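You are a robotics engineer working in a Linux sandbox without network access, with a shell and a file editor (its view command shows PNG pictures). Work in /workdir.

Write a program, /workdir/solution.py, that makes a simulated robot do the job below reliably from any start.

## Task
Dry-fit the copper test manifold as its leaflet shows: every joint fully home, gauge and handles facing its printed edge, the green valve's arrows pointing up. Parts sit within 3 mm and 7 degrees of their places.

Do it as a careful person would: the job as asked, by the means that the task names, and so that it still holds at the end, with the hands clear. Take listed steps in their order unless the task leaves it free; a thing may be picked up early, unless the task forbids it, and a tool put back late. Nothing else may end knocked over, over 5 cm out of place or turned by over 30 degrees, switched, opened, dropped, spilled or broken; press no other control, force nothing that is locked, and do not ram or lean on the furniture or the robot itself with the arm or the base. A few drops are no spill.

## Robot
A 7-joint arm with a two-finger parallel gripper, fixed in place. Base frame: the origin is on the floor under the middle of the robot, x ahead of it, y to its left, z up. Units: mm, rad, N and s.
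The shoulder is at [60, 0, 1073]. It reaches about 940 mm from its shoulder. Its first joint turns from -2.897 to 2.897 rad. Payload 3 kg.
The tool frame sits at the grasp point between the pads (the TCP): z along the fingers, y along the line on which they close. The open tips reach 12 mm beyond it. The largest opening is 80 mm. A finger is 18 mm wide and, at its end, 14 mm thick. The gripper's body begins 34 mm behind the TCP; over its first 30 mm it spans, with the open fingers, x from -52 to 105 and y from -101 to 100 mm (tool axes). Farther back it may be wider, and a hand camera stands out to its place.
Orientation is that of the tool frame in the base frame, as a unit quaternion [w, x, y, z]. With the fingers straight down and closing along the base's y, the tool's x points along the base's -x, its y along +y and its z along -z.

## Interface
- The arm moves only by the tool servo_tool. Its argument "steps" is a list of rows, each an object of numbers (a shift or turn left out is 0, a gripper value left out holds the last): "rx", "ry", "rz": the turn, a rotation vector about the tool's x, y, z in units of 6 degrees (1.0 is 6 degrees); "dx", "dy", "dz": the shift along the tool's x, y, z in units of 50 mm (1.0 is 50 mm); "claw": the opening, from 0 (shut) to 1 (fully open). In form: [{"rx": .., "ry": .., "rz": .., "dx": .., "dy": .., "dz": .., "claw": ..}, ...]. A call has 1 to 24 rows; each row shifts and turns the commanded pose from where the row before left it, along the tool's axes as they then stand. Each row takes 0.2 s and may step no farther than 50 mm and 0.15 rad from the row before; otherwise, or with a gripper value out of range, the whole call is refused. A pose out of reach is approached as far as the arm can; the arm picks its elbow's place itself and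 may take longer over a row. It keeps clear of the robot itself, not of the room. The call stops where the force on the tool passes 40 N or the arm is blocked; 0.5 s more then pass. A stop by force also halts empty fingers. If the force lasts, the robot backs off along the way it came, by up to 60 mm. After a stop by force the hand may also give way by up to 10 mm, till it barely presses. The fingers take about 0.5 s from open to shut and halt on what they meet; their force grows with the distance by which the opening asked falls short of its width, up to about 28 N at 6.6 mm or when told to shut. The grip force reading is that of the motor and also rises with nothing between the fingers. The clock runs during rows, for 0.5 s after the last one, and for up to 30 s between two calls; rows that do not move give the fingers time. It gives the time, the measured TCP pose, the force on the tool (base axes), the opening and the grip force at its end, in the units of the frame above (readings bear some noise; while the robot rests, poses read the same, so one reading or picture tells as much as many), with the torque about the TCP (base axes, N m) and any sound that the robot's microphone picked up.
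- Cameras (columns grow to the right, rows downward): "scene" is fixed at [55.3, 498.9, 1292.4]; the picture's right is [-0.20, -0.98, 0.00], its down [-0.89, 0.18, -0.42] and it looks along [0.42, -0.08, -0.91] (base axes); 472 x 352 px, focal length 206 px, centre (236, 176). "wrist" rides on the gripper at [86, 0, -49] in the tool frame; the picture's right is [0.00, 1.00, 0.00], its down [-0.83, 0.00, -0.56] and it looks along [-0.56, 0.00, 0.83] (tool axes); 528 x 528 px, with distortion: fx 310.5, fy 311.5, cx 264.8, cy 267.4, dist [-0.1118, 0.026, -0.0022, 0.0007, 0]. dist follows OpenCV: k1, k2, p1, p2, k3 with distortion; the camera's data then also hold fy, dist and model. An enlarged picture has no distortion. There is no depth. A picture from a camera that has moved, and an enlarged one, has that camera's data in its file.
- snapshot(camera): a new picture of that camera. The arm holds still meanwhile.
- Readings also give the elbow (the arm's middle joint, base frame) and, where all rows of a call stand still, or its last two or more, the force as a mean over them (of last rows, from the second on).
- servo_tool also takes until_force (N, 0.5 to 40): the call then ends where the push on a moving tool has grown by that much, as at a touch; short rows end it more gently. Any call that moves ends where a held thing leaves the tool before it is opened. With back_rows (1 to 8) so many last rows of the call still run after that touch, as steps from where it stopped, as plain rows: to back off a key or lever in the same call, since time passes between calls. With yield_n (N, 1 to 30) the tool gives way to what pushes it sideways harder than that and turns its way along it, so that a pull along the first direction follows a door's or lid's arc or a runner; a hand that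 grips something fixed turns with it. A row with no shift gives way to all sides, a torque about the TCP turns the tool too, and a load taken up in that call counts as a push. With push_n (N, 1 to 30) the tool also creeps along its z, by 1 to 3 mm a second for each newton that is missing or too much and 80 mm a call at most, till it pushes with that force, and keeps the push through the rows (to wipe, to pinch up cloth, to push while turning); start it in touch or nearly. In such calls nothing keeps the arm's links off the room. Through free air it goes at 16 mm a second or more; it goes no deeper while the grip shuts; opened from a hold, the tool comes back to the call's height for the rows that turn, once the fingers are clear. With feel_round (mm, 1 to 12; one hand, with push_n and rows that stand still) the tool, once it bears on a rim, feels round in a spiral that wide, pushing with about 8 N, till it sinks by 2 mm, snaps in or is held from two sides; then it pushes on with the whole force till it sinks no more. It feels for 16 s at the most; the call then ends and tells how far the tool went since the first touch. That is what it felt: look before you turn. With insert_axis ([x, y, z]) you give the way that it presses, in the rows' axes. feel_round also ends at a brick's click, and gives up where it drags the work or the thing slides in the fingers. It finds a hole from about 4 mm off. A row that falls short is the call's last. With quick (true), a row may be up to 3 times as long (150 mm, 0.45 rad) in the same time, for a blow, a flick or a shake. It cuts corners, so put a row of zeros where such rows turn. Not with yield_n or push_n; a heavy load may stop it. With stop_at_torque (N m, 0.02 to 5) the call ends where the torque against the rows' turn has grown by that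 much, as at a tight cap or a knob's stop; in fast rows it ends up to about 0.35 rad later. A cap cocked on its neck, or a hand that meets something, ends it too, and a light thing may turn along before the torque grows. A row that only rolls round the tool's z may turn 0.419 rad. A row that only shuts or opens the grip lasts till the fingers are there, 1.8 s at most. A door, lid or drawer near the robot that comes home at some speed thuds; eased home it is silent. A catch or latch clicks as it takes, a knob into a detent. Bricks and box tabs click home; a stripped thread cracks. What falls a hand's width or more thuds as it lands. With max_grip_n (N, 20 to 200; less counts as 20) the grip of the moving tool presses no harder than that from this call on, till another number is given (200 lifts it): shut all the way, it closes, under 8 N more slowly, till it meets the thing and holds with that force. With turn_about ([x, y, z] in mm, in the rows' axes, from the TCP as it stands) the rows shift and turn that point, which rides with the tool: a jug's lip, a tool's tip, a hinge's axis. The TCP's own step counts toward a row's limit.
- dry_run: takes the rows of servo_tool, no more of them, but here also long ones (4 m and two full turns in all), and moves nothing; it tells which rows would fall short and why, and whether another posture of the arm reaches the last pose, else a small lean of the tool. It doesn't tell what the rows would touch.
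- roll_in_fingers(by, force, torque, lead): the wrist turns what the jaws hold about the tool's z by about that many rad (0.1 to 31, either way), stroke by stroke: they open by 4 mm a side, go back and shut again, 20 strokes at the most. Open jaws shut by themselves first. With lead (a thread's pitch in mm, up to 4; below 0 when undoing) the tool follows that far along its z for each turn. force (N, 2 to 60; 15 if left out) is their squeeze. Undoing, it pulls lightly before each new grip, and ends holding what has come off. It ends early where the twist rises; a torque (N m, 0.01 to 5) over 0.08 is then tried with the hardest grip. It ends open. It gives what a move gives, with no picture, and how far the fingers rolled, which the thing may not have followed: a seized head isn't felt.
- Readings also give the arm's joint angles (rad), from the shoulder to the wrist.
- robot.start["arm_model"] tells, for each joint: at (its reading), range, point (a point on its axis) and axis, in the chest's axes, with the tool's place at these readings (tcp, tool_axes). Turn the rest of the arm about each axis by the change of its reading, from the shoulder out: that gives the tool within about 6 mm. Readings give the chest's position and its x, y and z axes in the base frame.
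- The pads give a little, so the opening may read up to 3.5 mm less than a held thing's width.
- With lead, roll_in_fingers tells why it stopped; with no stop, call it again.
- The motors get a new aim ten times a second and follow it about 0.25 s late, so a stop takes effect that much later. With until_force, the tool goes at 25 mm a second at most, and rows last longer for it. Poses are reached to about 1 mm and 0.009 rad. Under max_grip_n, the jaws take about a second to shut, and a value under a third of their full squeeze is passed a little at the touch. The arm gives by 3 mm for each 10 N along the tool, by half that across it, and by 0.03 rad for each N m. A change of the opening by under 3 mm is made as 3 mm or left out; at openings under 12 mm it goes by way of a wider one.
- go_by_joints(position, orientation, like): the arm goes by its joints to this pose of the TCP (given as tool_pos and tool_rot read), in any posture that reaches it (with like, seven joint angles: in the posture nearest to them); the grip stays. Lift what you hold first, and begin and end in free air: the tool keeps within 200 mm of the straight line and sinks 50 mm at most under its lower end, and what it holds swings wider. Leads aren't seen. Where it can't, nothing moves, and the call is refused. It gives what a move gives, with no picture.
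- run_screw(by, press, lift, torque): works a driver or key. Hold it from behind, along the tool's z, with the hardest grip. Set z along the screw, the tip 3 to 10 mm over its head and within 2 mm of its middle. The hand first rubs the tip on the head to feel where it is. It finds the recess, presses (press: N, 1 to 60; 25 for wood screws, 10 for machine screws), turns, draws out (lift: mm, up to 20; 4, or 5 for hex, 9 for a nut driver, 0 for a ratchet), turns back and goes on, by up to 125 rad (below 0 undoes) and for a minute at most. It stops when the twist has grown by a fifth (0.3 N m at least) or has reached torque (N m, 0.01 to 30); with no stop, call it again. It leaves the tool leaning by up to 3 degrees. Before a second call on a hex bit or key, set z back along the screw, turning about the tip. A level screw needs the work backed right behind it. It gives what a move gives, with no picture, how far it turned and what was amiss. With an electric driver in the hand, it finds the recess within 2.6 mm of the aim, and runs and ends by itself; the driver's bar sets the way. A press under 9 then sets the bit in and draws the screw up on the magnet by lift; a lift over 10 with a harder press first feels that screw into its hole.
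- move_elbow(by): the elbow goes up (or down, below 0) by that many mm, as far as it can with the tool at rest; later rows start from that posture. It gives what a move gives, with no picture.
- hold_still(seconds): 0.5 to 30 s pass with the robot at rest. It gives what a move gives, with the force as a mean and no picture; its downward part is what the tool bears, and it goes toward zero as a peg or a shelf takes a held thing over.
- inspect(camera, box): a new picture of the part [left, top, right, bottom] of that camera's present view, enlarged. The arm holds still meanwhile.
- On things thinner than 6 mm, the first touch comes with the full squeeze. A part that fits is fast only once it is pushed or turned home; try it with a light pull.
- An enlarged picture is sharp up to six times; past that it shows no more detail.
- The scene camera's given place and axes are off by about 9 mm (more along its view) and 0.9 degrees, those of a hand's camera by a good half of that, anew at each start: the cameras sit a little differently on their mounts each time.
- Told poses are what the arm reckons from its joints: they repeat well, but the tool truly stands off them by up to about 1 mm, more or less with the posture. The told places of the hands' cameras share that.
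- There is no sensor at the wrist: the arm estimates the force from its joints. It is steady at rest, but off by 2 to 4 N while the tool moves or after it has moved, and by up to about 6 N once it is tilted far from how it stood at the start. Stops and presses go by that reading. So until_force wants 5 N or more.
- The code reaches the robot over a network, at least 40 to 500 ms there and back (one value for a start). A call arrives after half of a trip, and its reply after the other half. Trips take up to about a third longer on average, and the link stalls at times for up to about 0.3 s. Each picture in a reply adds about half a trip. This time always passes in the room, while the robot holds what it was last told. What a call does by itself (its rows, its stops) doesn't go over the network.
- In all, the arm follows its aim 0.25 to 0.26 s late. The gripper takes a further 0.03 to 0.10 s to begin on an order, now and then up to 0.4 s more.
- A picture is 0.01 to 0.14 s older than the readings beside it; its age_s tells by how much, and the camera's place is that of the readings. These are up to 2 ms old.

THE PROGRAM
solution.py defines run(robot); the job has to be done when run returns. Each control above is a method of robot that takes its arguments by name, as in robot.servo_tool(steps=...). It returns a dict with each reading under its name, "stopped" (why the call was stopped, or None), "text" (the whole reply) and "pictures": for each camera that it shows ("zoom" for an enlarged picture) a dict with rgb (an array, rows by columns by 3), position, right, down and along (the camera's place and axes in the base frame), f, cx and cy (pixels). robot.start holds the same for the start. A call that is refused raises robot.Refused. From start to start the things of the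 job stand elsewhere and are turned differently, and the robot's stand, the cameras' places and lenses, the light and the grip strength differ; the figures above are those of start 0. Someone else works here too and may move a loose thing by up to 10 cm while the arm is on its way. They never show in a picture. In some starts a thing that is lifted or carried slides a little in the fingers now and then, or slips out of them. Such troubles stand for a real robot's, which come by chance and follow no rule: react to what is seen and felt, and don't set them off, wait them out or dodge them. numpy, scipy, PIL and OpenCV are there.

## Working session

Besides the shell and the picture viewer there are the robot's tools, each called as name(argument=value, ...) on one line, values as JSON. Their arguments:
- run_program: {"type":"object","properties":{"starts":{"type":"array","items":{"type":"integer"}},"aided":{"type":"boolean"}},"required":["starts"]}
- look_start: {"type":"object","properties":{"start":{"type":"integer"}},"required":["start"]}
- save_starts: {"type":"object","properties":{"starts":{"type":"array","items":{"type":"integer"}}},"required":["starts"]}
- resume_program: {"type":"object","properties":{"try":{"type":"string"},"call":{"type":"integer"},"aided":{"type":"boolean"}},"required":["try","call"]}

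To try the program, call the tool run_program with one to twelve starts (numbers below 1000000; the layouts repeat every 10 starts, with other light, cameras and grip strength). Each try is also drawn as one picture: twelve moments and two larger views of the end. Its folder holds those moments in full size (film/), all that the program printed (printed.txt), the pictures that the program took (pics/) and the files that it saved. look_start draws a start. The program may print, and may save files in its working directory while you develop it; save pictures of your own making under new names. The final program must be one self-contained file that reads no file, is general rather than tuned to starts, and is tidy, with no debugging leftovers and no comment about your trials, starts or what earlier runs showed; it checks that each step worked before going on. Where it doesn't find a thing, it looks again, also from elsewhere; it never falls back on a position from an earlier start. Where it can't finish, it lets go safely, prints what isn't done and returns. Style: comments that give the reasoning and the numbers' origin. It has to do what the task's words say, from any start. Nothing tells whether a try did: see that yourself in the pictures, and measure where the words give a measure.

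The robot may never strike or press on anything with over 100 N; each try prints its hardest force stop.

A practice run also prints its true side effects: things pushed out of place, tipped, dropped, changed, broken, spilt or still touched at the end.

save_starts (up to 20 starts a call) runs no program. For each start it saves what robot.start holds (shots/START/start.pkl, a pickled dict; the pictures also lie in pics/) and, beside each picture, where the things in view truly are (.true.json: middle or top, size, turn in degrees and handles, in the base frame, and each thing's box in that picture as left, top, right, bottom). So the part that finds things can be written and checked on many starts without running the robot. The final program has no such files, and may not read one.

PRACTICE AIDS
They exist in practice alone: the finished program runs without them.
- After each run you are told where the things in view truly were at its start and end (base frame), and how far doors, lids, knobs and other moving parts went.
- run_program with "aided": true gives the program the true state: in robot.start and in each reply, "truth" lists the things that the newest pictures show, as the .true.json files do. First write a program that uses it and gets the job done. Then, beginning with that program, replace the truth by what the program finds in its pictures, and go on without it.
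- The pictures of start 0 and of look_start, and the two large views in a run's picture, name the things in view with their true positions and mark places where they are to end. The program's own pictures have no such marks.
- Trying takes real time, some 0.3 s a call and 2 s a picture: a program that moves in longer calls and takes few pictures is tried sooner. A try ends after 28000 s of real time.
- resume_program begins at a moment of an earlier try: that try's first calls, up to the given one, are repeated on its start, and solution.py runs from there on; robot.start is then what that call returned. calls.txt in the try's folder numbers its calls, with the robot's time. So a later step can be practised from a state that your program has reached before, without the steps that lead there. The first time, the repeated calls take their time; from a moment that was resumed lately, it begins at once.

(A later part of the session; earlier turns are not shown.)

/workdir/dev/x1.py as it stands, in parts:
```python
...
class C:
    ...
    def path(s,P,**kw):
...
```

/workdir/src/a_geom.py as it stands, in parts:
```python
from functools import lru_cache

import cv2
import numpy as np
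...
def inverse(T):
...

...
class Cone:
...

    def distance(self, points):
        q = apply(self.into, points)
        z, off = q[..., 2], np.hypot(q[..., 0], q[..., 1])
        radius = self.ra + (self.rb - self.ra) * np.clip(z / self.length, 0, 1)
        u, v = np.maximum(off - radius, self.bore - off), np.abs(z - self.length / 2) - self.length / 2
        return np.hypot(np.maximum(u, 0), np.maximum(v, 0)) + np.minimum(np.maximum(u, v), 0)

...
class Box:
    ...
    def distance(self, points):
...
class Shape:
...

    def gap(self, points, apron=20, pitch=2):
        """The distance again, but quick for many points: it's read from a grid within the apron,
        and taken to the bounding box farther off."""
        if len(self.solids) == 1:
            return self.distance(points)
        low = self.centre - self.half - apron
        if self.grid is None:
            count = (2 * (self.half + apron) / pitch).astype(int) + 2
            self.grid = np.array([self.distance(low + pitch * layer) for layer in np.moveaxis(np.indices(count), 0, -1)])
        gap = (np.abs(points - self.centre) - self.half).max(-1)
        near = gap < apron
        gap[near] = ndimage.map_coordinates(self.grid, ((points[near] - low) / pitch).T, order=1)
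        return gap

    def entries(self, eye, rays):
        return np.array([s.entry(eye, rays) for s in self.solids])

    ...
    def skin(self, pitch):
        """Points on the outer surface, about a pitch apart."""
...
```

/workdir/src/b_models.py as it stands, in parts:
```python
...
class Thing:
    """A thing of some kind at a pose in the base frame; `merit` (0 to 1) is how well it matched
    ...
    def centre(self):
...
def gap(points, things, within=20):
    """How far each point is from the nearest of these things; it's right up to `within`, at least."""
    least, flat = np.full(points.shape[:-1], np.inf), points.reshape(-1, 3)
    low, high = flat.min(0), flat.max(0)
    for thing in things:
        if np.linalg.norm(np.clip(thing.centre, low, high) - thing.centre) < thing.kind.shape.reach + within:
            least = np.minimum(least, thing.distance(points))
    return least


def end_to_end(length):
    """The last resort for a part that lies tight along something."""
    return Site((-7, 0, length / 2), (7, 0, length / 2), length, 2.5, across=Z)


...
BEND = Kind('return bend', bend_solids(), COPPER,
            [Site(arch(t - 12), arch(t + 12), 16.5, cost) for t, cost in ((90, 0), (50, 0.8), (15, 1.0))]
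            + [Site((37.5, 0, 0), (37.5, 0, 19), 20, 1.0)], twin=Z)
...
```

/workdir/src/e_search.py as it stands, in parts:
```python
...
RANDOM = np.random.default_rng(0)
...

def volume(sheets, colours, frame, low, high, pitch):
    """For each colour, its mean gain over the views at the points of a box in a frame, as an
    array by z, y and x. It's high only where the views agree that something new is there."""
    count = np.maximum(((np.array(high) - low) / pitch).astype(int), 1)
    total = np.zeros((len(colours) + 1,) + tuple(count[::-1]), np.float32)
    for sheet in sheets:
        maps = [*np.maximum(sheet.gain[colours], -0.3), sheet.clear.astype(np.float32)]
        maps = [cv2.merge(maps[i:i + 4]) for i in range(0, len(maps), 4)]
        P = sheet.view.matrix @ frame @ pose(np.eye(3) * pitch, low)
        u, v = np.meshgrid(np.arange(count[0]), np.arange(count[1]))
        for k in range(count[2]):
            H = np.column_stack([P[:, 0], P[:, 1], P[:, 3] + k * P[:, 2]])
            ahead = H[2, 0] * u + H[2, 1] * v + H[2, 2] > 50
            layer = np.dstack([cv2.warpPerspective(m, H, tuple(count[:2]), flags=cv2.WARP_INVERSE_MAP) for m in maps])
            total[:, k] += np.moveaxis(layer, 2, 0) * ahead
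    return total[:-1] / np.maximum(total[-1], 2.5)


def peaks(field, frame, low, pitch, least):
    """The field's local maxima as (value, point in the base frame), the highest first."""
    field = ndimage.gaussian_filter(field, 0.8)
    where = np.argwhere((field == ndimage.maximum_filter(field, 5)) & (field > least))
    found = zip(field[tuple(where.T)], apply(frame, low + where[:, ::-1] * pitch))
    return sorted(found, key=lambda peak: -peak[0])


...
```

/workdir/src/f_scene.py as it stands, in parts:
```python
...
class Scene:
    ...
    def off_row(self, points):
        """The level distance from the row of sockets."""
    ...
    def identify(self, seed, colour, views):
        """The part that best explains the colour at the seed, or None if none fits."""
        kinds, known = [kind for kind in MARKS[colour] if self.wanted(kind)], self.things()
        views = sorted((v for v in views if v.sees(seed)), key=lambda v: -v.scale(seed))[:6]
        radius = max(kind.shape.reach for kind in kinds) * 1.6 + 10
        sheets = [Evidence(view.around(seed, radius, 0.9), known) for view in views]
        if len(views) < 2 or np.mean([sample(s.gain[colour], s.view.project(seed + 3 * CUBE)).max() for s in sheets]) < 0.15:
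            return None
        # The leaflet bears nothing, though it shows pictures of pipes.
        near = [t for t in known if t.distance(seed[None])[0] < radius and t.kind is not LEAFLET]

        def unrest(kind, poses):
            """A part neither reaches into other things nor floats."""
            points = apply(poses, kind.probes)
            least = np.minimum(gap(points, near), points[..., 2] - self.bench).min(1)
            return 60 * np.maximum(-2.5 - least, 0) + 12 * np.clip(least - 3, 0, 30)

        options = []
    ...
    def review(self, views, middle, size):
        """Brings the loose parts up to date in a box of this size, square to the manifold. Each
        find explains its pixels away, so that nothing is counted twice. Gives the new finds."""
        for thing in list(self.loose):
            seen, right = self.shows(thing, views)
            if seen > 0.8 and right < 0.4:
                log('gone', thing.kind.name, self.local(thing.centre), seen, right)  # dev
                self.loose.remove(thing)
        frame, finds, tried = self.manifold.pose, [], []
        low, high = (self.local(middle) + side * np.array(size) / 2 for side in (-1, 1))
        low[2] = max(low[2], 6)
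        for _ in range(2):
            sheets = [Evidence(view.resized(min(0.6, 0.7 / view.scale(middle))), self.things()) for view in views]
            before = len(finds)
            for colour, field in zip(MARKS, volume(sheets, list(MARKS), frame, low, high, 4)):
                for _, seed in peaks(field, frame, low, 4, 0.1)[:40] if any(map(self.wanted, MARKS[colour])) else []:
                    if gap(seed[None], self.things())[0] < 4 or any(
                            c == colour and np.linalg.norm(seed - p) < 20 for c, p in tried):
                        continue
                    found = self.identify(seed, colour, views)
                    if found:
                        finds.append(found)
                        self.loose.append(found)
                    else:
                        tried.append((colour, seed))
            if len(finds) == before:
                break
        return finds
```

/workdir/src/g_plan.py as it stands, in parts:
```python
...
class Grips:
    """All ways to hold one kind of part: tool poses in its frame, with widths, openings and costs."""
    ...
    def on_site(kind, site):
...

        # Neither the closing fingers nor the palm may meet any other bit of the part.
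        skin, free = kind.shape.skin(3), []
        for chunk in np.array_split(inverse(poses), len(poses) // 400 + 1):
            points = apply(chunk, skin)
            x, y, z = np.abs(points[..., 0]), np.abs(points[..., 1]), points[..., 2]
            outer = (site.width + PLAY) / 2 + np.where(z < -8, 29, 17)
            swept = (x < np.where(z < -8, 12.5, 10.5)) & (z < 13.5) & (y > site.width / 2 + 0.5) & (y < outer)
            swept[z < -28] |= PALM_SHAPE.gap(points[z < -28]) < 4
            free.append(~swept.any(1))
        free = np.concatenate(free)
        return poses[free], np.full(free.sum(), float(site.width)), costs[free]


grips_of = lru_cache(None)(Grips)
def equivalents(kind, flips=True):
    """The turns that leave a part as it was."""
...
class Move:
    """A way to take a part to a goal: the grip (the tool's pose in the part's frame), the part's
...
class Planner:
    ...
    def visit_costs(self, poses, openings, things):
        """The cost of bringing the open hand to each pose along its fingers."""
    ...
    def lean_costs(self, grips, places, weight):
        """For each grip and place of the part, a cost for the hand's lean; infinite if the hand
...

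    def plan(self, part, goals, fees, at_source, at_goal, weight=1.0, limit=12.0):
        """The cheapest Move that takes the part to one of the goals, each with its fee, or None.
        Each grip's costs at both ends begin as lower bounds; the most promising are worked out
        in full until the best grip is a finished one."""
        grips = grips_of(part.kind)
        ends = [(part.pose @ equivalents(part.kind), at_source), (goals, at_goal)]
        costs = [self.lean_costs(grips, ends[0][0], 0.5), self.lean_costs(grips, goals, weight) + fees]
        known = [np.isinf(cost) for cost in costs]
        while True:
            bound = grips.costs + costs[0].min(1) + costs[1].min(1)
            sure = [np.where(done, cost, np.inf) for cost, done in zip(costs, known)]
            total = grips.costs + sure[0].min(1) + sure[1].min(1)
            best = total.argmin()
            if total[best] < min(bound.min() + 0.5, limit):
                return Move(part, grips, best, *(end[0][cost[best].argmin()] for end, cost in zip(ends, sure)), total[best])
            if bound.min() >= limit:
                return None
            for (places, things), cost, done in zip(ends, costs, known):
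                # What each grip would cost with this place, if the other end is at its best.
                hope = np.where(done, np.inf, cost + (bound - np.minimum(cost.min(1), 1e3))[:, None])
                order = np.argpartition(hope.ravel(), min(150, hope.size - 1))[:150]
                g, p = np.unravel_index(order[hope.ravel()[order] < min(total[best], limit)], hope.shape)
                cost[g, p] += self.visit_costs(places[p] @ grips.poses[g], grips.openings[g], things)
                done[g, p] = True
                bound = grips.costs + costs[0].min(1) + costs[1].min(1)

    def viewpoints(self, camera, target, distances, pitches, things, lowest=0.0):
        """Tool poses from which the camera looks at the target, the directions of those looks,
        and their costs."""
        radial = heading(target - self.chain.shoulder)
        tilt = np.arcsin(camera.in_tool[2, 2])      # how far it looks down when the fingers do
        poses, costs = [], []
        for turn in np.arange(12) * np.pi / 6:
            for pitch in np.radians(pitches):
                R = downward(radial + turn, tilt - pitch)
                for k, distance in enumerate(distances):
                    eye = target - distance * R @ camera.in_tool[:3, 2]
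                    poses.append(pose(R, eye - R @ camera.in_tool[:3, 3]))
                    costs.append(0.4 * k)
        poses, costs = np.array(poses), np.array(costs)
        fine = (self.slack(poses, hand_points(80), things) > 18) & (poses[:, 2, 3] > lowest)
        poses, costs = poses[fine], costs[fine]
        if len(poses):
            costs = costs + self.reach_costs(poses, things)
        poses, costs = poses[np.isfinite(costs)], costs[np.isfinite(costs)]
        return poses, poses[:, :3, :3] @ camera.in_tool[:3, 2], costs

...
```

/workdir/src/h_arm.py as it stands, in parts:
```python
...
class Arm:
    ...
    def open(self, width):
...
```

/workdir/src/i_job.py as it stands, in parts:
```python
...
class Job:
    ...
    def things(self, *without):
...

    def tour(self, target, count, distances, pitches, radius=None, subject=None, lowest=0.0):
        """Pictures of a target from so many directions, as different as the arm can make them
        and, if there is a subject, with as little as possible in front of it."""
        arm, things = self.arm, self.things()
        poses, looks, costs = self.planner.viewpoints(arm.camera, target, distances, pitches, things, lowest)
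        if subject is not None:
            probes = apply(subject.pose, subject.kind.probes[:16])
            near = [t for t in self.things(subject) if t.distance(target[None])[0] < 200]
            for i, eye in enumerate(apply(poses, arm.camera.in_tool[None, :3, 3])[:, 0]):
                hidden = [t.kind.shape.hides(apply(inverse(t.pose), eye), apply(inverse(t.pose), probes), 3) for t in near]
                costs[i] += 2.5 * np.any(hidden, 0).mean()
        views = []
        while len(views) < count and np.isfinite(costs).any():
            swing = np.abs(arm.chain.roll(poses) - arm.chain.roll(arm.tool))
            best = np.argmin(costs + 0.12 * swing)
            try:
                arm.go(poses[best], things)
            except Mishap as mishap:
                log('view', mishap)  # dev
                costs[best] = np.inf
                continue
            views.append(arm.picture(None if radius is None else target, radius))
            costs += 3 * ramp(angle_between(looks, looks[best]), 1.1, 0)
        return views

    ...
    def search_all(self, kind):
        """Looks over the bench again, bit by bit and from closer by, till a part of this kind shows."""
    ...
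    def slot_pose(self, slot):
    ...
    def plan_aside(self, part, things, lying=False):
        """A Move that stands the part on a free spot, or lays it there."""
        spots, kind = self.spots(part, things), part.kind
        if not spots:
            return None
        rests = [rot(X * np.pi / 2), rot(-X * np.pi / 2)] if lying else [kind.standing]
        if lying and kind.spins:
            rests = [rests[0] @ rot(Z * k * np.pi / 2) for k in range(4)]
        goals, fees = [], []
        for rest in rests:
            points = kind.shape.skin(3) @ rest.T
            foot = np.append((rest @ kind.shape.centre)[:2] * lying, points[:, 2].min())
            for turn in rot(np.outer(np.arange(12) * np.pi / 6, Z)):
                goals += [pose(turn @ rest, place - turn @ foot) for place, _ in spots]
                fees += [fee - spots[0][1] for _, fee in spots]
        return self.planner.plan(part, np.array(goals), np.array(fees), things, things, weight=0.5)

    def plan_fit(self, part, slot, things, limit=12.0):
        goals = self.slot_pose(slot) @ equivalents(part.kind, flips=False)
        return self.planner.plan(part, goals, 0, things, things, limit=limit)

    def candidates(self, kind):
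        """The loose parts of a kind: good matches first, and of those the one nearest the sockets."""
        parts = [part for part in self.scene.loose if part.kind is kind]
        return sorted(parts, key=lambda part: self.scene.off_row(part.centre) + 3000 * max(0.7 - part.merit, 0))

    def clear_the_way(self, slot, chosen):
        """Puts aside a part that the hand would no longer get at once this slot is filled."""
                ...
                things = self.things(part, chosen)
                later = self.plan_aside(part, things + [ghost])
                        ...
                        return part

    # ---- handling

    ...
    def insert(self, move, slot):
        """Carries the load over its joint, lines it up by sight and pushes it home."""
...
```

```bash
        turn = 0.0 if part.kind.spins else heading(fault[:3, 0])
        log('verify', slot.name, fault[:3, 3], np.degrees(fault[:2, 2]), np.degrees(turn), seen.merit, right)  # dev
        if seen.merit < 0.35 or right < 0.4:
            del scene.fitted[slot]
            self.search_near(part.centre)
            raise Mishap(f'{slot.name} is not in its joint')
        scene.fitted[slot] = seen
        return fault[2, 3], turn

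    def advance(self, slot):
        """One move of one part toward filling the slot."""
        if not self.candidates(slot.kind):
            self.search_all(slot.kind)
        part = self.candidates(slot.kind)[0]
        part = self.clear_the_way(slot, part) or part
        part, views = self.examine(part)
        things, move = self.things(part), None
        if part.kind is slot.kind:
            move = self.plan_fit(part, slot, things)
        direct = move is not None
        if move is None:
            move = self.plan_aside(part, things) or self.plan_aside(part, things, lying=True)
        if move is None:
            raise Mishap(f'the hand cannot get at the {part.kind.name}')
        log('move', direct, move.cost, move.width, inverse(move.grip)[:3, 3], 'lean', [round(np.degrees(angle_between((T @ move.grip)[:3, 2], -Z))) for T in (move.source, move.goal)])  # dev
        self.pick(move, views)
        if direct:
            self.insert(move, slot)
            self.verify(slot)
        else:
            self.put_down(move)

    def fill(self, slot):
        for _ in range(12):
            try:
                self.advance(slot)
            except Dropped as mishap:
                log('MISHAP', mishap)  # dev
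                where = self.arm.load.centre
                self.arm.open(80)
                self.search_near(where)
            except Mishap as mishap:
                log('MISHAP', mishap)  # dev
                if self.arm.held:
                    raise
            if slot in self.scene.fitted:
                return
        raise Lost(f'{slot.name} could not be fitted')


class Lost(Exception):
    """The job can't go on."""


def run(robot):
    job = Job(robot)
    try:
        job.get_bearings()
        for slot in SLOTS:
            log('=====', slot.name, job.arm.now['t'])  # dev
            job.fill(slot)
    except (Mishap, Lost) as trouble:
        print('Not finished:', trouble)
    finish(job)  # dev
E
python - <<'E'
def sub(f,a,b):
    s=open(f).read(); assert s.count(a)==1,(f,a,s.count(a)); open(f,'w').write(s.replace(a,b))
e='/workdir/src/e_search.py'
sub(e,"def polish(thing, views, known, prior, spreads, about=None):","def polish(thing, views, known, prior, spreads, about=None, close_to=None):")
sub(e,"    thing; its merit is the share of its edges that were met.","    thing; its merit is the share of its edges that were met. With `close_to`, only the edges round\n    that point are used.")
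sub(e,'''    kind, centre = thing.kind, thing.centre
    about = pose''','''    kind = thing.kind
    centre, reach = (thing.centre, kind.shape.reach) if close_to is None else (close_to, 30)
    about = pose''')
sub(e,"view = view.around(centre, kind.shape.reach + 8, min(view.scale(centre), 4.0))\n        outline = outline_in(view, kind, known, max(1.5, kind.shape.reach / 50))","view = view.around(centre, reach + 8, min(view.scale(centre), 4.0))\n        outline = outline_in(view, kind, known, max(1.5, reach / 50))")
E
cat > dev/hooks.py <<'E'


# ---- development hooks
import pickle as _pk, time as _tm, sys as _sy
cv2.setNumThreads(1)
np.set_printoptions(suppress=True, precision=2, linewidth=200)
_LOG = open('log.txt', 'w'); _T0 = _tm.time(); _EV = []; _JOB = []; _N = [0]
def _f(x):
    if isinstance(x, (float, np.floating)): return f'{x:.2f}'
    if isinstance(x, (list, tuple)): return '(' + ' '.join(_f(y) for y in x) + ')'
    return str(x)
def log(*a):
    s = ' '.join(_f(x) for x in a); _LOG.write(f'[{_N[0]} {_tm.time()-_T0:.0f}s] ' + s + '\n'); _LOG.flush()
    if a[0] in ('MISHAP',): print(_N[0], s[:150])
def trace(arm, args):
    r = arm.now
    if r['stopped'] and 'until_force' not in args and 'push_n' not in args or 'heard' in r['text'] or 'short' in r['text']:
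        log('  reply', r['text'][-260:])
def _state(job):
    sc, arm = job.scene, job.arm
    d = dict(error=arm.camera.error, cast=arm.camera.cast, in_tool=arm.camera.in_tool, opening=arm.opening, tool=arm.tool, q=arm.now['joint angles'],
             held=arm.held and (arm.held.kind.name, arm.held.pose.copy()), refused=list(arm.planner.refused))
    if sc: d.update(manifold=sc.manifold.pose, furniture=[(t.kind.name, t.pose) for t in sc.furniture], loose=[(t.kind.name, t.pose, t.merit) for t in sc.loose],
                    fitted=[(SLOTS.index(s), t.pose) for s, t in sc.fitted.items()])
    return d
class _Spy:
    def __init__(s, robot): s._r = robot; s.start = robot.start; s.Refused = robot.Refused
    def __getattr__(s, name):
        f = getattr(s._r, name)
        def g(**k):
            _N[0] += 1
            if _JOB:
                with open('states.pkl', 'ab') as h: _pk.dump((_N[0], name, k if name != 'servo_tool' else {a: b for a, b in k.items() if a != 'steps'}, _state(_JOB[0])), h)
            return f(**k)
        return g
_init = Job.__init__
def _new(self, robot): _init(self, _Spy(robot)); _JOB.append(self); _pk.dump({k: v for k, v in robot.start.items() if k != 'pictures'}, open('start.pkl', 'wb'))
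Job.__init__ = _new
def report(job):
    sc = job.scene; np.save('places.npy', sc.places)
    log('furniture', [(t.kind.name, sc.local(t.pose[:3, 3])[:2].round(), round(t.merit, 2)) for t in sc.furniture], 'lacking', [k.name for k in sc.lacking()], len(sc.places))
    for t in sc.loose: log('  ', t.kind.name, sc.local(t.centre).round(), round(np.degrees(angle_between(t.pose[:3, 2], Z))), t.merit)
def finish(job):
    print('fitted', len(job.scene.fitted) if job.scene else None, 'calls', _N[0], 'real', round(_tm.time() - _T0), 'cpu', round(_tm.process_time()))
E
cat > dev/build.sh <<'E'
#!/bin/bash
cd /workdir; cat src/*.py dev/hooks.py $@ > solution.py; python -c "import ast;ast.parse(open('solution.py').read())"
E
chmod +x dev/build.sh; dev/build.sh
cat > dev/t3.py <<'E'
import sys; sys.path.insert(0,'/workdir/dev')
from dlib import *
cv2.setNumThreads(1)
K={k.name:k for k in PARTS+(PIPE_BOARD,FITTINGS_BOARD,LEAFLET)}
class R: pass
for k in PARTS:
    t=time.time(); g=grips_of(k); print(k.name,len(g.costs),round(time.time()-t,1),end='; ')
print()
for s in map(int,sys.argv[1:]):
    r=R(); r.start=pickle.load(open(f'/workdir/shots/{s}/start.pkl','rb')); job=Job(r)
    Mp,f,l,pl=pickle.load(open(f'/workdir/dev/scene{s}.pkl','rb')); sc=job.scene=Scene(Thing(MANIFOLD,Mp)); sc.places=pl[sc.local(pl)[:,1]>-240]; sc.places=sc.places[sc.local(sc.places)[:,1]<100]
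    sc.furniture=[Thing(K[n],T) for n,T in f]; sc.loose=[Thing(K[n],T,m) for n,T,m in l if abs(apply(inverse(Mp),T[:3,3])[0])<520 and m>0.45]; job.planner.bench=sc.bench
    print('START',s)
    for slot in SLOTS:
        for k in range(6):
            t=time.time(); c=job.candidates(slot.kind)
            if not c: print('none',slot.name); break
            part=job.clear_the_way(slot,c[0]) or c[0]; t1=time.time()-t; th=job.things(part)
            if part.kind is CHECK and part.pose[2,2]<-.9: part.pose=part.pose@CHECK.flip(X)
            mv=job.plan_fit(part,slot,th) if part is c[0] else None; d=mv is not None
            mv=mv or job.plan_aside(part,th) or job.plan_aside(part,th,True)
            if mv is None: print('STUCK',part.kind.name,sc.local(part.centre)); sc.loose.remove(part); break
            print(' ',part.kind.name[:9],sc.local(part.centre).round()[:2],'FIT' if d else 'aside',round(mv.cost,1),mv.width,mv.grip[:3,3].round(),[round(np.degrees(angle_between((T @ mv.grip)[:3, 2], -Z))) for T in (mv.source, mv.goal)],round(t1,1),round(time.time()-t,1))
            sc.loose.remove(part)
            if d: sc.fitted[slot]=Thing(part.kind,mv.goal); break
            sc.loose.append(Thing(part.kind,mv.goal))
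E
export OMP_NUM_THREADS=1 OPENBLAS_NUM_THREADS=1; (timeout 500 python dev/t3.py 14 > /tmp/a.txt 2>&1 &  timeout 500 python dev/t3.py 13 > /tmp/b.txt 2>&1; wait); cat /tmp/a.txt /tmp/b.txt | cut -c1-220
```

```text
short riser 1402 0.8; medium riser 650 0.0; long riser 1235 0.0; ball cock 3942 0.4; wheel valve 1768 0.7; check valve 1646 0.1; hose tail 1307 0.0; silencer 1130 0.0; gauge 4190 0.8; return bend 3984 1.2; 
START 14
  short ris [-113.  -20.] FIT 0.4 16.0 [ 0.  0. 44.] [11, 11] 13.5 14.6
way check valve None None
  short ris [-53. -60.] FIT 0.2 16.0 [ 0.  0. 44.] [11, 11] 1.1 2.0
  medium ri [-265.   71.] FIT 0.0 16.0 [ 0.  0. 70.] [1, 0] 1.2 2.3
way check valve None None
  medium ri [-319.   63.] FIT 0.7 16.0 [ 0.  0. 70.] [11, 11] 0.1 2.2
way check valve None None
  long rise [-374.   57.] FIT 0.0 16.0 [  0.   0. 142.] [1, 0] 1.2 2.1
  ball cock [ 212. -199.] FIT 0.3 28.0 [ 0.  0. 36.] [12, 11] 6.2 7.7
way check valve None None
  ball cock [ 445. -194.] FIT 0.7 21.0 [ 0.  0. 59.] [10, 11] 1.3 1.9
way check valve None None
  wheel val [442. -36.] aside 4.1 21.0 [-8.  0. 55.] [17, 79] 15.0 16.0
way check valve None None
  wheel val [  -3. -237.] FIT 0.3 21.0 [ 0.  0. 51.] [8, 11] 14.6 16.0
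  check val [  73. -133.] FIT 0.4 26.0 [ 0.  0. 34.] [11, 11] 10.9 11.9
  short ris [-441.  -97.] FIT 0.0 16.0 [ 0.  0. 44.] [1, 0] 15.9 16.9
  short ris [-375. -214.] FIT 0.1 16.0 [ 0.  0. 44.] [1, 0] 1.2 2.0
  hose tail [-226.   81.] FIT 1.3 11.0 [ 0.  0. 49.] [10, 11] 10.1 13.0
  short ris [-303. -249.] FIT 0.0 16.0 [ 0.  0. 44.] [0, 0] 0.0 1.0
  silencer [160. 125.] FIT 0.8 24.0 [ 0.  0. 24.] [11, 11] 0.0 1.0
  gauge [ 361. -179.] FIT 0.1 22.0 [ 0.  0. 66.] [11, 11] 11.0 12.1
  return be [-142. -124.] FIT 2.4 16.5 [25. -2. 54.] [31, 32] 0.0 6.4
short riser 1402 0.8; medium riser 650 0.0; long riser 1235 0.1; ball cock 3942 0.5; wheel valve 1768 0.7; check valve 1646 0.1; hose tail 1307 0.0; silencer 1130 0.0; gauge 4190 0.9; return bend 3984 1.3; 
START 13
  short ris [-114.   70.] FIT 0.3 16.0 [ 0.  0. 44.] [11, 11] 5.7 6.7
STUCK short riser [-356.58   56.86   23.72]
  medium ri [-252.   36.] FIT 0.0 16.0 [ 0.  0. 70.] [2, 0] 2.2 3.1
  medium ri [-305.   25.] FIT 0.7 16.0 [ 0.  0. 65.] [12, 11] 2.1 3.9
way silencer None 0.94
  silencer [54. 41.] aside 0.9 24.0 [ 0.  0. 24.] [11, 11] 17.2 18.0
  long rise [-361.   17.] FIT 0.0 16.0 [  0.   0. 142.] [0, 0] 12.7 13.4
  ball cock [  65. -146.] FIT 0.2 28.0 [ 0.  0. 36.] [12, 11] 1.3 2.6
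way return bend 2.6 1.97
  ball cock [416. 121.] FIT 0.6 21.0 [ 0.  0. 59.] [9, 11] 28.3 29.1
way return bend 2.81 2.6
  wheel val [284.  26.] FIT 0.9 21.0 [ 0.  0. 59.] [3, 23] 30.6 31.6
way return bend 2.81 2.81
  check val [426.  -2.] FIT 0.3 26.0 [ 0.  0. 34.] [11, 11] 29.7 30.3
  short ris [-128. -229.] FIT 0.1 16.0 [ 0.  0. 44.] [0, 0] 0.0 1.0
way return bend 2.81 2.81
  short ris [-410.   68.] FIT 0.5 16.0 [ 0.  0. 44.] [25, 23] 32.5 36.6
way return bend 2.81 2.81
  hose tail [-404. -182.] FIT 3.4 11.0 [ 0.  6. 49.] [25, 56] 34.4 35.0
way return bend 2.81 2.81
  short ris [-415.  -94.] FIT 0.0 16.0 [ 0.  0. 44.] [0, 0] 34.5 35.4
way return bend 2.6 2.81
  silencer [ -80. -140.] FIT 0.7 24.0 [ 0.  0. 24.] [0, 0] 34.9 35.9
  gauge [202.  68.] FIT 0.6 50.0 [ 0. -4. 55.] [11, 11] 0.0 1.0
  return be [ 30. -51.] FIT 2.8 16.5 [26. -6. 54.] [30, 33] 0.0 9.4
```

```bash
cd /workdir && python - <<'E'
def sub(f,a,b):
    s=open(f).read(); assert s.count(a)==1,(f,a,s.count(a)); open(f,'w').write(s.replace(a,b))
def between(f,a,b,new):
    s=open(f).read(); i=s.index(a); j=s.index(b,i); open(f,'w').write(s[:i]+new+s[j:])
g='src/g_plan.py'
between(g,"    def plan(self","    def viewpoints",'''    def plan(self, part, things, goals=None, fees=0.0, weight=1.0, limit=9.0):
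        """The cheapest Move that takes the part to one of the goals (each with its fee), or None;
        without goals, the cheapest way to take hold of it. Each grip's costs at both ends begin
        as lower bounds. The most promising are worked out in full, till a finished grip is near
        enough to the best bound; the longer that takes, the less it asks."""
        grips = grips_of(part.kind)
        ends = [part.pose @ equivalents(part.kind)] + ([] if goals is None else [goals])
        costs = [self.lean_costs(grips, places, w) + fee for places, w, fee in zip(ends, (0.5, weight), (0, fees))]
        known = [np.isinf(cost) for cost in costs]

        def totals(costs):
            return grips.costs + sum(cost.min(1) for cost in costs)

        for enough in count(0.2, 0.1):
            sure = [np.where(done, cost, np.inf) for cost, done in zip(costs, known)]
            best, least = totals(sure).argmin(), totals(sure).min()
            if least < min(totals(costs).min() + enough, limit):
                places = [end[cost[best].argmin()] for end, cost in zip(ends, sure)]
                return Move(part, grips, best, places[0], places[-1], least)
            if totals(costs).min() >= limit:
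                return None
            for places, cost, done in zip(ends, costs, known):
                # What each grip would cost with each place, if its other end is at its best. A
                # little chance spreads the work over different grips.
                hope = np.where(done, np.inf, cost + (totals(costs) - np.minimum(cost.min(1), 1e3))[:, None]).ravel()
                order = np.flatnonzero(hope < min(least, limit))
                order = order[np.argsort(hope[order] + enough * RANDOM.random(len(order)))[:120]]
                g, p = np.unravel_index(order, cost.shape)
                cost[g, p] += self.visit_costs(places[p] @ grips.poses[g], grips.openings[g], things)
                done[g, p] = True

''')
sub('src/a_geom.py','from functools import lru_cache\n','from functools import lru_cache\nfrom itertools import count\n')
sub('src/a_geom.py','''            count = (2 * (self.half + apron) / pitch).astype(int) + 2
''','''            size = (2 * (self.half + apron) / pitch).astype(int) + 2
''')
sub('src/a_geom.py','np.indices(count)','np.indices(size)')
s=open('src/e_search.py').read(); i=s.index('def volume'); j=s.index('def peaks'); open('src/e_search.py','w').write(s[:i]+s[i:j].replace('count','size')+s[j:])
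j='src/i_job.py'
s=open(j).read(); s=s.replace('target, count','target, number').replace('len(views) < count','len(views) < number'); open(j,'w').write(s)
sub(j,"self.planner.plan(part, np.array(goals), np.array(fees), things, things, weight=0.5)","self.planner.plan(part, things, np.array(goals), np.array(fees), weight=0.5)")
sub(j,'''    def plan_fit(self, part, slot, things, limit=12.0):
        goals = self.slot_pose(slot) @ equivalents(part.kind, flips=False)
        return self.planner.plan(part, goals, 0, things, things, limit=limit)
''','''    def plan_fit(self, part, slot, things):
        return self.planner.plan(part, things, self.slot_pose(slot) @ equivalents(part.kind, flips=part.kind is BEND))

    def access(self, part, things):
        """What it costs to take hold of a part; 5 stands for all that's worse."""
        move = self.planner.plan(part, things, limit=5)
        return move.cost if move else 5
''')
between(j,"    def candidates(self","    # ---- handling",'''    def choose(self, kind):
        """Of the loose parts of a kind, one that matched well, is easy to take and near the sockets."""
        def rank(part):
            return min(self.scene.off_row(part.centre) / 70, 3) + 30 * max(0.65 - part.merit, 0)

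        parts = sorted((part for part in self.scene.loose if part.kind is kind), key=rank)
        best, least = parts[0], np.inf
        for part in parts if len(parts) > 1 else []:
            if rank(part) < least and (cost := rank(part) + self.access(part, self.things(part))) < least:
                best, least = part, cost
        return best

    def shut_in(self, slot, chosen):
        """A part that the hand would no longer get at with ease once this slot is filled."""
        ghost = Thing(slot.kind, self.slot_pose(slot))
        for part in self.scene.loose:
            if part is not chosen and part.merit > 0.45 and gap(part.skin(8), [ghost], 120).min() < 120:
                later = self.access(part, self.things(part, chosen) + [ghost])
                if later > 1.8 and later > self.access(part, self.things(part)) + 1:
                    return part

''')
sub(j,'''        if not self.candidates(slot.kind):
            self.search_all(slot.kind)
        part = self.candidates(slot.kind)[0]
        part = self.clear_the_way(slot, part) or part
''','''        if not any(part.kind is slot.kind for part in self.scene.loose):
            self.search_all(slot.kind)
        part = self.choose(slot.kind)
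        part = self.shut_in(slot, part) or part
''')
t='dev/t3.py'
sub(t,"t=time.time(); c=job.candidates(slot.kind)","t=time.time(); c=[p for p in sc.loose if p.kind is slot.kind]")
sub(t,"part=job.clear_the_way(slot,c[0]) or c[0]","c=[job.choose(slot.kind)]; part=job.shut_in(slot,c[0]) or c[0]")
E
cat > dev/v.py <<'E'
import sys; sys.path.insert(0,'/workdir/dev')
from dlib import *
for s in BEND.sites:
    p,w,c=Grips.on_site(BEND,s); print(len(p), (p[:,2,2]<-.99).sum(), c.min())
    for T in p[p[:,2,2]<-.99][:3]: print(T[:3,1],T[:3,3])
E
python dev/v.py;  export OMP_NUM_THREADS=1 OPENBLAS_NUM_THREADS=1; python -m cProfile -s tottime dev/t3.py 13 | head -50 | cut -c1-150
```

```text
728 32 0.0
[0. 1. 0.] [ 6.48  0.   57.18]
[0. 1. 0.] [ 2.16  0.   57.18]
[0. 1. 0.] [-2.16  0.   57.18]
660 34 0.8
[0. 1. 0.] [28.54  0.   44.43]
[0. 1. 0.] [25.23  0.   47.21]
[0. 1. 0.] [21.92  0.   49.99]
176 4 1.0857142857142856
[0. 1. 0.] [33.75  0.   36.25]
[0. 1. 0.] [32.64  0.   40.42]
[-0. -1. -0.] [33.75  0.   36.25]
2420 0 1.0
short riser 1402 0.7; medium riser 650 0.0; long riser 1235 0.1; ball cock 3942 0.5; wheel valve 1768 0.7; check valve 1646 0.1; hose tail 1307 0.0; s
START 13
  short ris [-114.   70.] FIT 0.2 16.0 [ 0.  0. 44.] [0, 0] 1.7 2.4
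  short ris [-415.  -94.] FIT 0.0 16.0 [ 0.  0. 44.] [0, 0] 17.7 18.5
  medium ri [-252.   36.] FIT 0.0 16.0 [ 0.  0. 70.] [2, 0] 1.0 1.7
  medium ri [-305.   25.] FIT 0.6 16.0 [ 0.  0. 70.] [20, 23] 0.5 3.3
  return be [ 30. -51.] aside 0.5 16.5 [ 2. -0. 60.] [23, 11] 4.1 5.2
  silencer [54. 41.] aside 1.2 24.0 [ 0.  0. 28.] [22, 23] 4.0 5.6
  long rise [-361.   17.] FIT 0.0 16.0 [  0.   0. 142.] [0, 0] 1.0 1.7
  ball cock [  65. -146.] FIT 0.2 28.0 [ 0.  0. 36.] [12, 11] 1.1 2.3
  ball cock [416. 121.] FIT 0.6 21.0 [ 0.  0. 59.] [9, 11] 0.5 1.2
  wheel val [284.  26.] FIT 1.0 21.0 [ 0.  0. 55.] [17, 34] 0.4 1.2
  check val [426.  -2.] FIT 0.3 26.0 [ 0.  0. 34.] [11, 11] 0.3 0.9
  short ris [-357.   57.] FIT 0.2 16.0 [ 0.  0. 44.] [7, 11] 2.1 2.9
  short ris [-128. -229.] FIT 0.2 16.0 [ 0.  0. 44.] [0, 0] 1.6 2.4
  hose tail [-404. -182.] FIT 3.4 11.0 [ 0.  6. 49.] [25, 56] 0.4 1.8
  short ris [-410.   68.] FIT 0.5 16.0 [ 0.  0. 44.] [25, 23] 0.0 4.0
  silencer [ -10. -220.] FIT 0.9 24.0 [ 0.  0. 24.] [11, 11] 0.3 1.1
  gauge [202.  68.] FIT 0.6 50.0 [ 0. -4. 55.] [11, 11] 0.4 1.3
  return be [ -80. -140.] FIT 0.5 16.5 [-2.  0. 57.] [22, 23] 0.0 0.8
         7937007 function calls (7920752 primitive calls) in 63.173 seconds

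   Ordered by: internal time

   ncalls  tottime  percall  cumtime  percall filename:lineno(function)
   102365   24.791    0.000   24.791    0.000 {method 'reduce' of 'numpy.ufunc' objects}
    80419   11.263    0.000   11.426    0.000 a_geom.py:41(apply)
    10889    6.795    0.001    9.584    0.001 a_geom.py:82(distance)
     7802    4.212    0.001   34.428    0.004 a_geom.py:186(gap)
    10850    2.180    0.000    4.459    0.000 d_arm.py:25(forward)
      465    1.201    0.003    9.007    0.019 d_arm.py:39(solve)
       30    1.060    0.035    4.300    0.143 g_plan.py:25(on_site)
     3393    0.926    0.000    7.422    0.002 a_geom.py:146(distance)
    76573    0.742    0.000    0.787    0.000 a_geom.py:21(rot)
     3402    0.741    0.000    0.741    0.000 {built-in method scipy.ndimage._nd_image.geometric_transform}
    10230    0.732    0.000    0.816    0.000 _linalg.py:557(inv)
    10695    0.705    0.000    1.551    0.000 a_geom.py:25(rotvec)
    96762    0.484    0.000    0.944    0.000 a_geom.py:29(pose)
     1611    0.461    0.000   46.816    0.029 b_models.py:71(gap)
    60160    0.438    0.000    2.172    0.000 _linalg.py:2623(norm)
    22742    0.401    0.000    1.126    0.000 numeric.py:1556(cross)
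    76266    0.276    0.000    0.347    0.000 numeric.py:910(outer)
       76    0.274    0.004    0.539    0.007 g_plan.py:128(lean_costs)
   136598    0.252    0.000    0.397    0.000 numeric.py:1420(normalize_axis_tuple)
    10697    0.249    0.000    0.458    0.000 numeric.py:2373(isclose)
    50352    0.235    0.000    0.235    0.000 _methods.py:98(_clip)
    22045    0.234    0.000    0.259    0.000 shape_base.py:380(stack)
      659    0.184    0.000   47.687    0.072 g_plan.py:89(slack)
    68299    0.173    0.000    0.646    0.000 numeric.py:1482(moveaxis)
    10697    0.173    0.000    0.216    0.000 _linalg.py:2380(det)
```

```bash
cd /workdir && python - <<'E'
def sub(f,a,b):
    s=open(f).read(); assert s.count(a)==1,(f,a,s.count(a)); open(f,'w').write(s.replace(a,b))
def between(f,a,b,new):
    s=open(f).read(); i=s.index(a); j=s.index(b,i); open(f,'w').write(s[:i]+new+s[j:])
between('src/a_geom.py',"    def gap(self","    def entries",'''    def gap(self, xyz, apron=20, pitch=2):
        """The distance again, but quick for many points, given as three rows: within the apron
        it's read from a grid, and farther off it's taken to the bounding box."""
        xyz = xyz - np.float32(self.centre[:, None])
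        gap = (np.abs(xyz) - np.float32(self.half[:, None])).max(0)
        near = np.flatnonzero(gap < apron)
        if len(self.solids) == 1:
            gap[near] = self.distance(xyz[:, near].T + self.centre)
        elif len(near):
            corner = self.half + apron
            if self.grid is None:
                nodes = np.moveaxis(np.indices((2 * corner / pitch).astype(int) + 2), 0, -1)
                self.grid = np.array([self.distance(self.centre - corner + pitch * layer) for layer in nodes])
            gap[near] = ndimage.map_coordinates(self.grid, (xyz[:, near] + corner[:, None]) / pitch, order=1)
        return gap

''')
between('src/b_models.py',"    def distance(self, points):\n        return self.kind.shape.gap","def gap(",'''    def distance(self, points):
        return gap(np.asarray(points), [self], np.inf)


''')
between('src/b_models.py',"    least, flat = np.full","def end_to_end",'''    xyz = np.ascontiguousarray(points.reshape(-1, 3).T, np.float32)
    least, low, high = np.full(xyz.shape[1], np.inf, np.float32), xyz.min(1), xyz.max(1)
    for thing in things:
        if np.linalg.norm(np.clip(thing.centre, low, high) - thing.centre) < thing.kind.shape.reach + within:
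            into = np.float32(inverse(thing.pose))
            np.minimum(least, thing.kind.shape.gap(into[:3, :3] @ xyz + into[:3, 3:]), out=least)
    return least.reshape(points.shape[:-1])


''')
sub('src/g_plan.py',"PALM_SHAPE.gap(points[z < -28])","PALM_SHAPE.gap(points[z < -28].T)")
import re
for f in ('src/f_scene.py','src/i_job.py'):
    s=open(f).read(); s=s.replace('distance(seed[None])[0]','distance(seed)').replace('distance(target[None])[0]','distance(target)').replace('gap(seed[None], self.things())[0]','gap(seed, self.things())'); open(f,'w').write(s)
E
export OMP_NUM_THREADS=1 OPENBLAS_NUM_THREADS=1; python -m cProfile -s tottime dev/t3.py 13 | sed -n '20,32p' | cut -c1-150; dev/build.sh
```

```text
  return be [ -20. -220.] FIT 0.3 16.5 [ 2.  0. 57.] [11, 11] 0.0 0.3
         8221267 function calls (8205009 primitive calls) in 23.912 seconds

   Ordered by: internal time

   ncalls  tottime  percall  cumtime  percall filename:lineno(function)
    75217    2.600    0.000    2.724    0.000 a_geom.py:41(apply)
    11480    2.315    0.000    4.764    0.000 d_arm.py:25(forward)
   110890    2.302    0.000    2.302    0.000 {method 'reduce' of 'numpy.ufunc' objects}
       30    1.381    0.046    5.044    0.168 g_plan.py:25(on_site)
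     7802    1.324    0.000    5.663    0.001 a_geom.py:186(gap)
     1676    1.291    0.001    6.202    0.004 b_models.py:71(gap)
      492    1.273    0.003    9.606    0.020 d_arm.py:39(solve)
```

run_program(starts=[14,13])

```text
start 14: the program ran to its end; ended at 991 s after 519 calls; force stops 0; side effects: mf gauge is still touched; picture: runs/010_start14/film.png
truly, at the start (base frame, mm): short copper riser middle [302.0, 476.0, 755.0], turned -6.0 degrees; blue ball cock middle [558.0, 29.0, 760.0], turned -57.0 degrees; manifold gauge middle [509.0, 100.0, 788.0], turned 86.0 degrees; medium copper riser middle [244.0, 718.0, 785.0], turned -38.0 degrees; wheel valve middle [670.0, 144.0, 748.0], turned -107.0 degrees; hose tail middle [279.0, 698.0, 755.0], turned 115.0 degrees; medium copper riser middle [201.0, 752.0, 785.0], turned -38.0 degrees; check valve middle [339.0, 335.0, 759.0], turned 99.0 degrees; short copper riser middle [-8.0, 518.0, 755.0], turned -148.0 degrees; return bend middle [194.0, 494.0, 763.0], turned 107.0 degrees; long copper riser middle [157.0, 785.0, 821.0], turned -38.0 degrees; short copper riser middle [288.0, 547.0, 774.0], turned 147.0 degrees; blue ball cock middle [391.0, 189.0, 760.0], turned 37.0 degrees; air silencer middle [583.0, 456.0, 755.0], turned 118.0 degrees; pipe board middle [143.0, 677.0, 747.0], turned -38.0 degrees; manifold leaflet middle [451.0, 744.0, 863.0], turned -50.0 degrees
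truly, at the end (base frame, mm): blue ball cock middle [480.0, 369.0, 834.0], turned -50.0 degrees; manifold gauge middle [510.0, 99.0, 986.0], turned 86.0 degrees; wheel valve middle [312.0, 516.0, 856.0], turned -42.0 degrees; check valve middle [382.0, 481.0, 858.0], turned -130.0 degrees; return bend middle [194.0, 494.0, 763.0], turned 107.0 degrees; blue ball cock middle [268.0, 580.0, 834.0], turned -46.0 degrees; short copper riser middle [382.0, 481.0, 894.0], turned -145.0 degrees; fittings board middle [568.0, 222.0, 747.0], turned -41.0 degrees; spring clamp middle [826.0, 120.0, 742.0], turned 25.0 degrees
206 MISHAP the fingers met something on the way to the ball cock
300 MISHAP the fingers did not close on the wheel valve as planned
519 MISHAP the robot refused a move (row 1 steps farther than a row can; nothing moved)
Not finished: the robot refused a move (row 1 steps farther than a row can; nothing moved)
fitted 14 calls 519 real 483 cpu 94

start 13: the program ran to its end; ended at 591 s after 318 calls; force stops 0; side effects: mf ball1 is still touched; picture: runs/010_start13/film.png
truly, at the start (base frame, mm): short copper riser middle [667.0, 527.0, 755.0], turned 35.0 degrees; blue ball cock middle [464.0, 106.0, 760.0], turned 128.0 degrees; short copper riser middle [516.0, 585.0, 755.0], turned -134.0 degrees; manifold gauge middle [677.0, -32.0, 770.0], turned 105.0 degrees; medium copper riser middle [646.0, 422.0, 785.0], turned -79.0 degrees; wheel valve middle [637.0, -114.0, 765.0], turned -62.0 degrees; hose tail middle [428.0, 573.0, 740.0], turned 17.0 degrees; medium copper riser middle [636.0, 476.0, 785.0], turned -79.0 degrees; check valve middle [608.0, -256.0, 759.0], turned -3.0 degrees; short copper riser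 middle [381.0, 298.0, 755.0], turned 74.0 degrees; return bend middle [559.0, 140.0, 774.0], turned 70.0 degrees; long copper riser middle [626.0, 531.0, 821.0], turned -79.0 degrees; short copper riser middle [680.0, 284.0, 755.0], turned -157.0 degrees; blue ball cock middle [732.0, -247.0, 760.0], turned 17.0 degrees; short copper riser middle [680.0, 582.0, 755.0], turned -34.0 degrees; air silencer middle [650.0, 117.0, 774.0], turned 85.0 degrees
truly, at the end (base frame, mm): short copper riser middle [667.0, 527.0, 755.0], turned 35.0 degrees; blue ball cock middle [464.0, 106.0, 760.0], turned 128.0 degrees; manifold gauge middle [677.0, -32.0, 770.0], turned 105.0 degrees; medium copper riser middle [610.0, 245.0, 809.0], turned -9.0 degrees; wheel valve middle [637.0, -114.0, 765.0], turned -62.0 degrees; medium copper riser middle [610.0, 170.0, 809.0], turned -111.0 degrees; check valve middle [608.0, -256.0, 759.0], turned -3.0 degrees; return bend middle [392.0, 190.0, 763.0], turned -179.0 degrees; long copper riser middle [610.0, 95.0, 845.0], turned -34.0 degrees; short copper riser middle [610.0, 320.0, 797.0], turned -62.0 degrees; blue ball cock middle [602.0, 321.0, 861.0], turned -94.0 degrees; short copper riser middle [680.0, 582.0, 755.0], turned -34.0 degrees; air silencer middle [479.0, 269.0, 755.0], turned 90.0 degrees; pipe board middle [543.0, 459.0, 747.0], turned -79.0 degrees; manifold leaflet middle [822.0, 166.0, 863.0], turned -87.0 degrees
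318 MISHAP the ball cock over socket 1 would not go home
Not finished: the ball cock over socket 1 would not go home
fitted 5 calls 318 real 326 cpu 76
```

```bash
cd /workdir; ls; ls runs; wc -l src/*.py dev/*.py; cat dev/build.sh; cat dev/hooks.py
```

```text
dev
pics
runs
shots
solution.py
src
start0
view
002_start1
003_start2
004_start2
005_start9
006_start12
006_start2
006_start22
006_start32
007_start2
008_start2
009_start10
009_start11
009_start12
009_start13
009_start14
009_start15
009_start16
009_start17
009_start18
009_start19
010_start13
010_start14
   239 src/a_geom.py
   212 src/b_models.py
   243 src/c_view.py
   126 src/d_arm.py
   205 src/e_search.py
   233 src/f_scene.py
   210 src/g_plan.py
   136 src/h_arm.py
   383 src/i_job.py
    72 dev/dlib.py
    44 dev/hooks.py
    11 dev/ls_truth.py
    15 dev/mont.py
    39 dev/t.py
    21 dev/t2.py
    26 dev/t3.py
     9 dev/truth.py
     5 dev/v.py
    42 dev/x1.py
    50 dev/x2lib.py
    56 dev/xlib.py
  2377 total
#!/bin/bash
cd /workdir; cat src/*.py dev/hooks.py $@ > solution.py; python -c "import ast;ast.parse(open('solution.py').read())"


# ---- development hooks
import pickle as _pk, time as _tm, sys as _sy
cv2.setNumThreads(1)
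np.set_printoptions(suppress=True, precision=2, linewidth=200)
_LOG = open('log.txt', 'w'); _T0 = _tm.time(); _EV = []; _JOB = []; _N = [0]
def _f(x):
    if isinstance(x, (float, np.floating)): return f'{x:.2f}'
    if isinstance(x, (list, tuple)): return '(' + ' '.join(_f(y) for y in x) + ')'
    return str(x)
def log(*a):
    s = ' '.join(_f(x) for x in a); _LOG.write(f'[{_N[0]} {_tm.time()-_T0:.0f}s] ' + s + '\n'); _LOG.flush()
    if a[0] in ('MISHAP',): print(_N[0], s[:150])
def trace(arm, args):
    r = arm.now
    if r['stopped'] and 'until_force' not in args and 'push_n' not in args or 'heard' in r['text'] or 'short' in r['text']:
        log('  reply', r['text'][-260:])
def _state(job):
    sc, arm = job.scene, job.arm
    d = dict(error=arm.camera.error, cast=arm.camera.cast, in_tool=arm.camera.in_tool, opening=arm.opening, tool=arm.tool, q=arm.now['joint angles'],
             held=arm.held and (arm.held.kind.name, arm.held.pose.copy()), refused=list(arm.planner.refused))
    if sc: d.update(manifold=sc.manifold.pose, furniture=[(t.kind.name, t.pose) for t in sc.furniture], loose=[(t.kind.name, t.pose, t.merit) for t in sc.loose],
                    fitted=[(SLOTS.index(s), t.pose) for s, t in sc.fitted.items()])
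    return d
class _Spy:
    def __init__(s, robot): s._r = robot; s.start = robot.start; s.Refused = robot.Refused
    def __getattr__(s, name):
        f = getattr(s._r, name)
        def g(**k):
            _N[0] += 1
            if _JOB:
                with open('states.pkl', 'ab') as h: _pk.dump((_N[0], name, k if name != 'servo_tool' else {a: b for a, b in k.items() if a != 'steps'}, _state(_JOB[0])), h)
            return f(**k)
        return g
_init = Job.__init__
def _new(self, robot): _init(self, _Spy(robot)); _JOB.append(self); _pk.dump({k: v for k, v in robot.start.items() if k != 'pictures'}, open('start.pkl', 'wb'))
Job.__init__ = _new
def report(job):
    sc = job.scene; np.save('places.npy', sc.places)
    log('furniture', [(t.kind.name, sc.local(t.pose[:3, 3])[:2].round(), round(t.merit, 2)) for t in sc.furniture], 'lacking', [k.name for k in sc.lacking()], len(sc.places))
    for t in sc.loose: log('  ', t.kind.name, sc.local(t.centre).round(), round(np.degrees(angle_between(t.pose[:3, 2], Z))), t.merit)
def finish(job):
    print('fitted', len(job.scene.fitted) if job.scene else None, 'calls', _N[0], 'real', round(_tm.time() - _T0), 'cpu', round(_tm.process_time()))
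```

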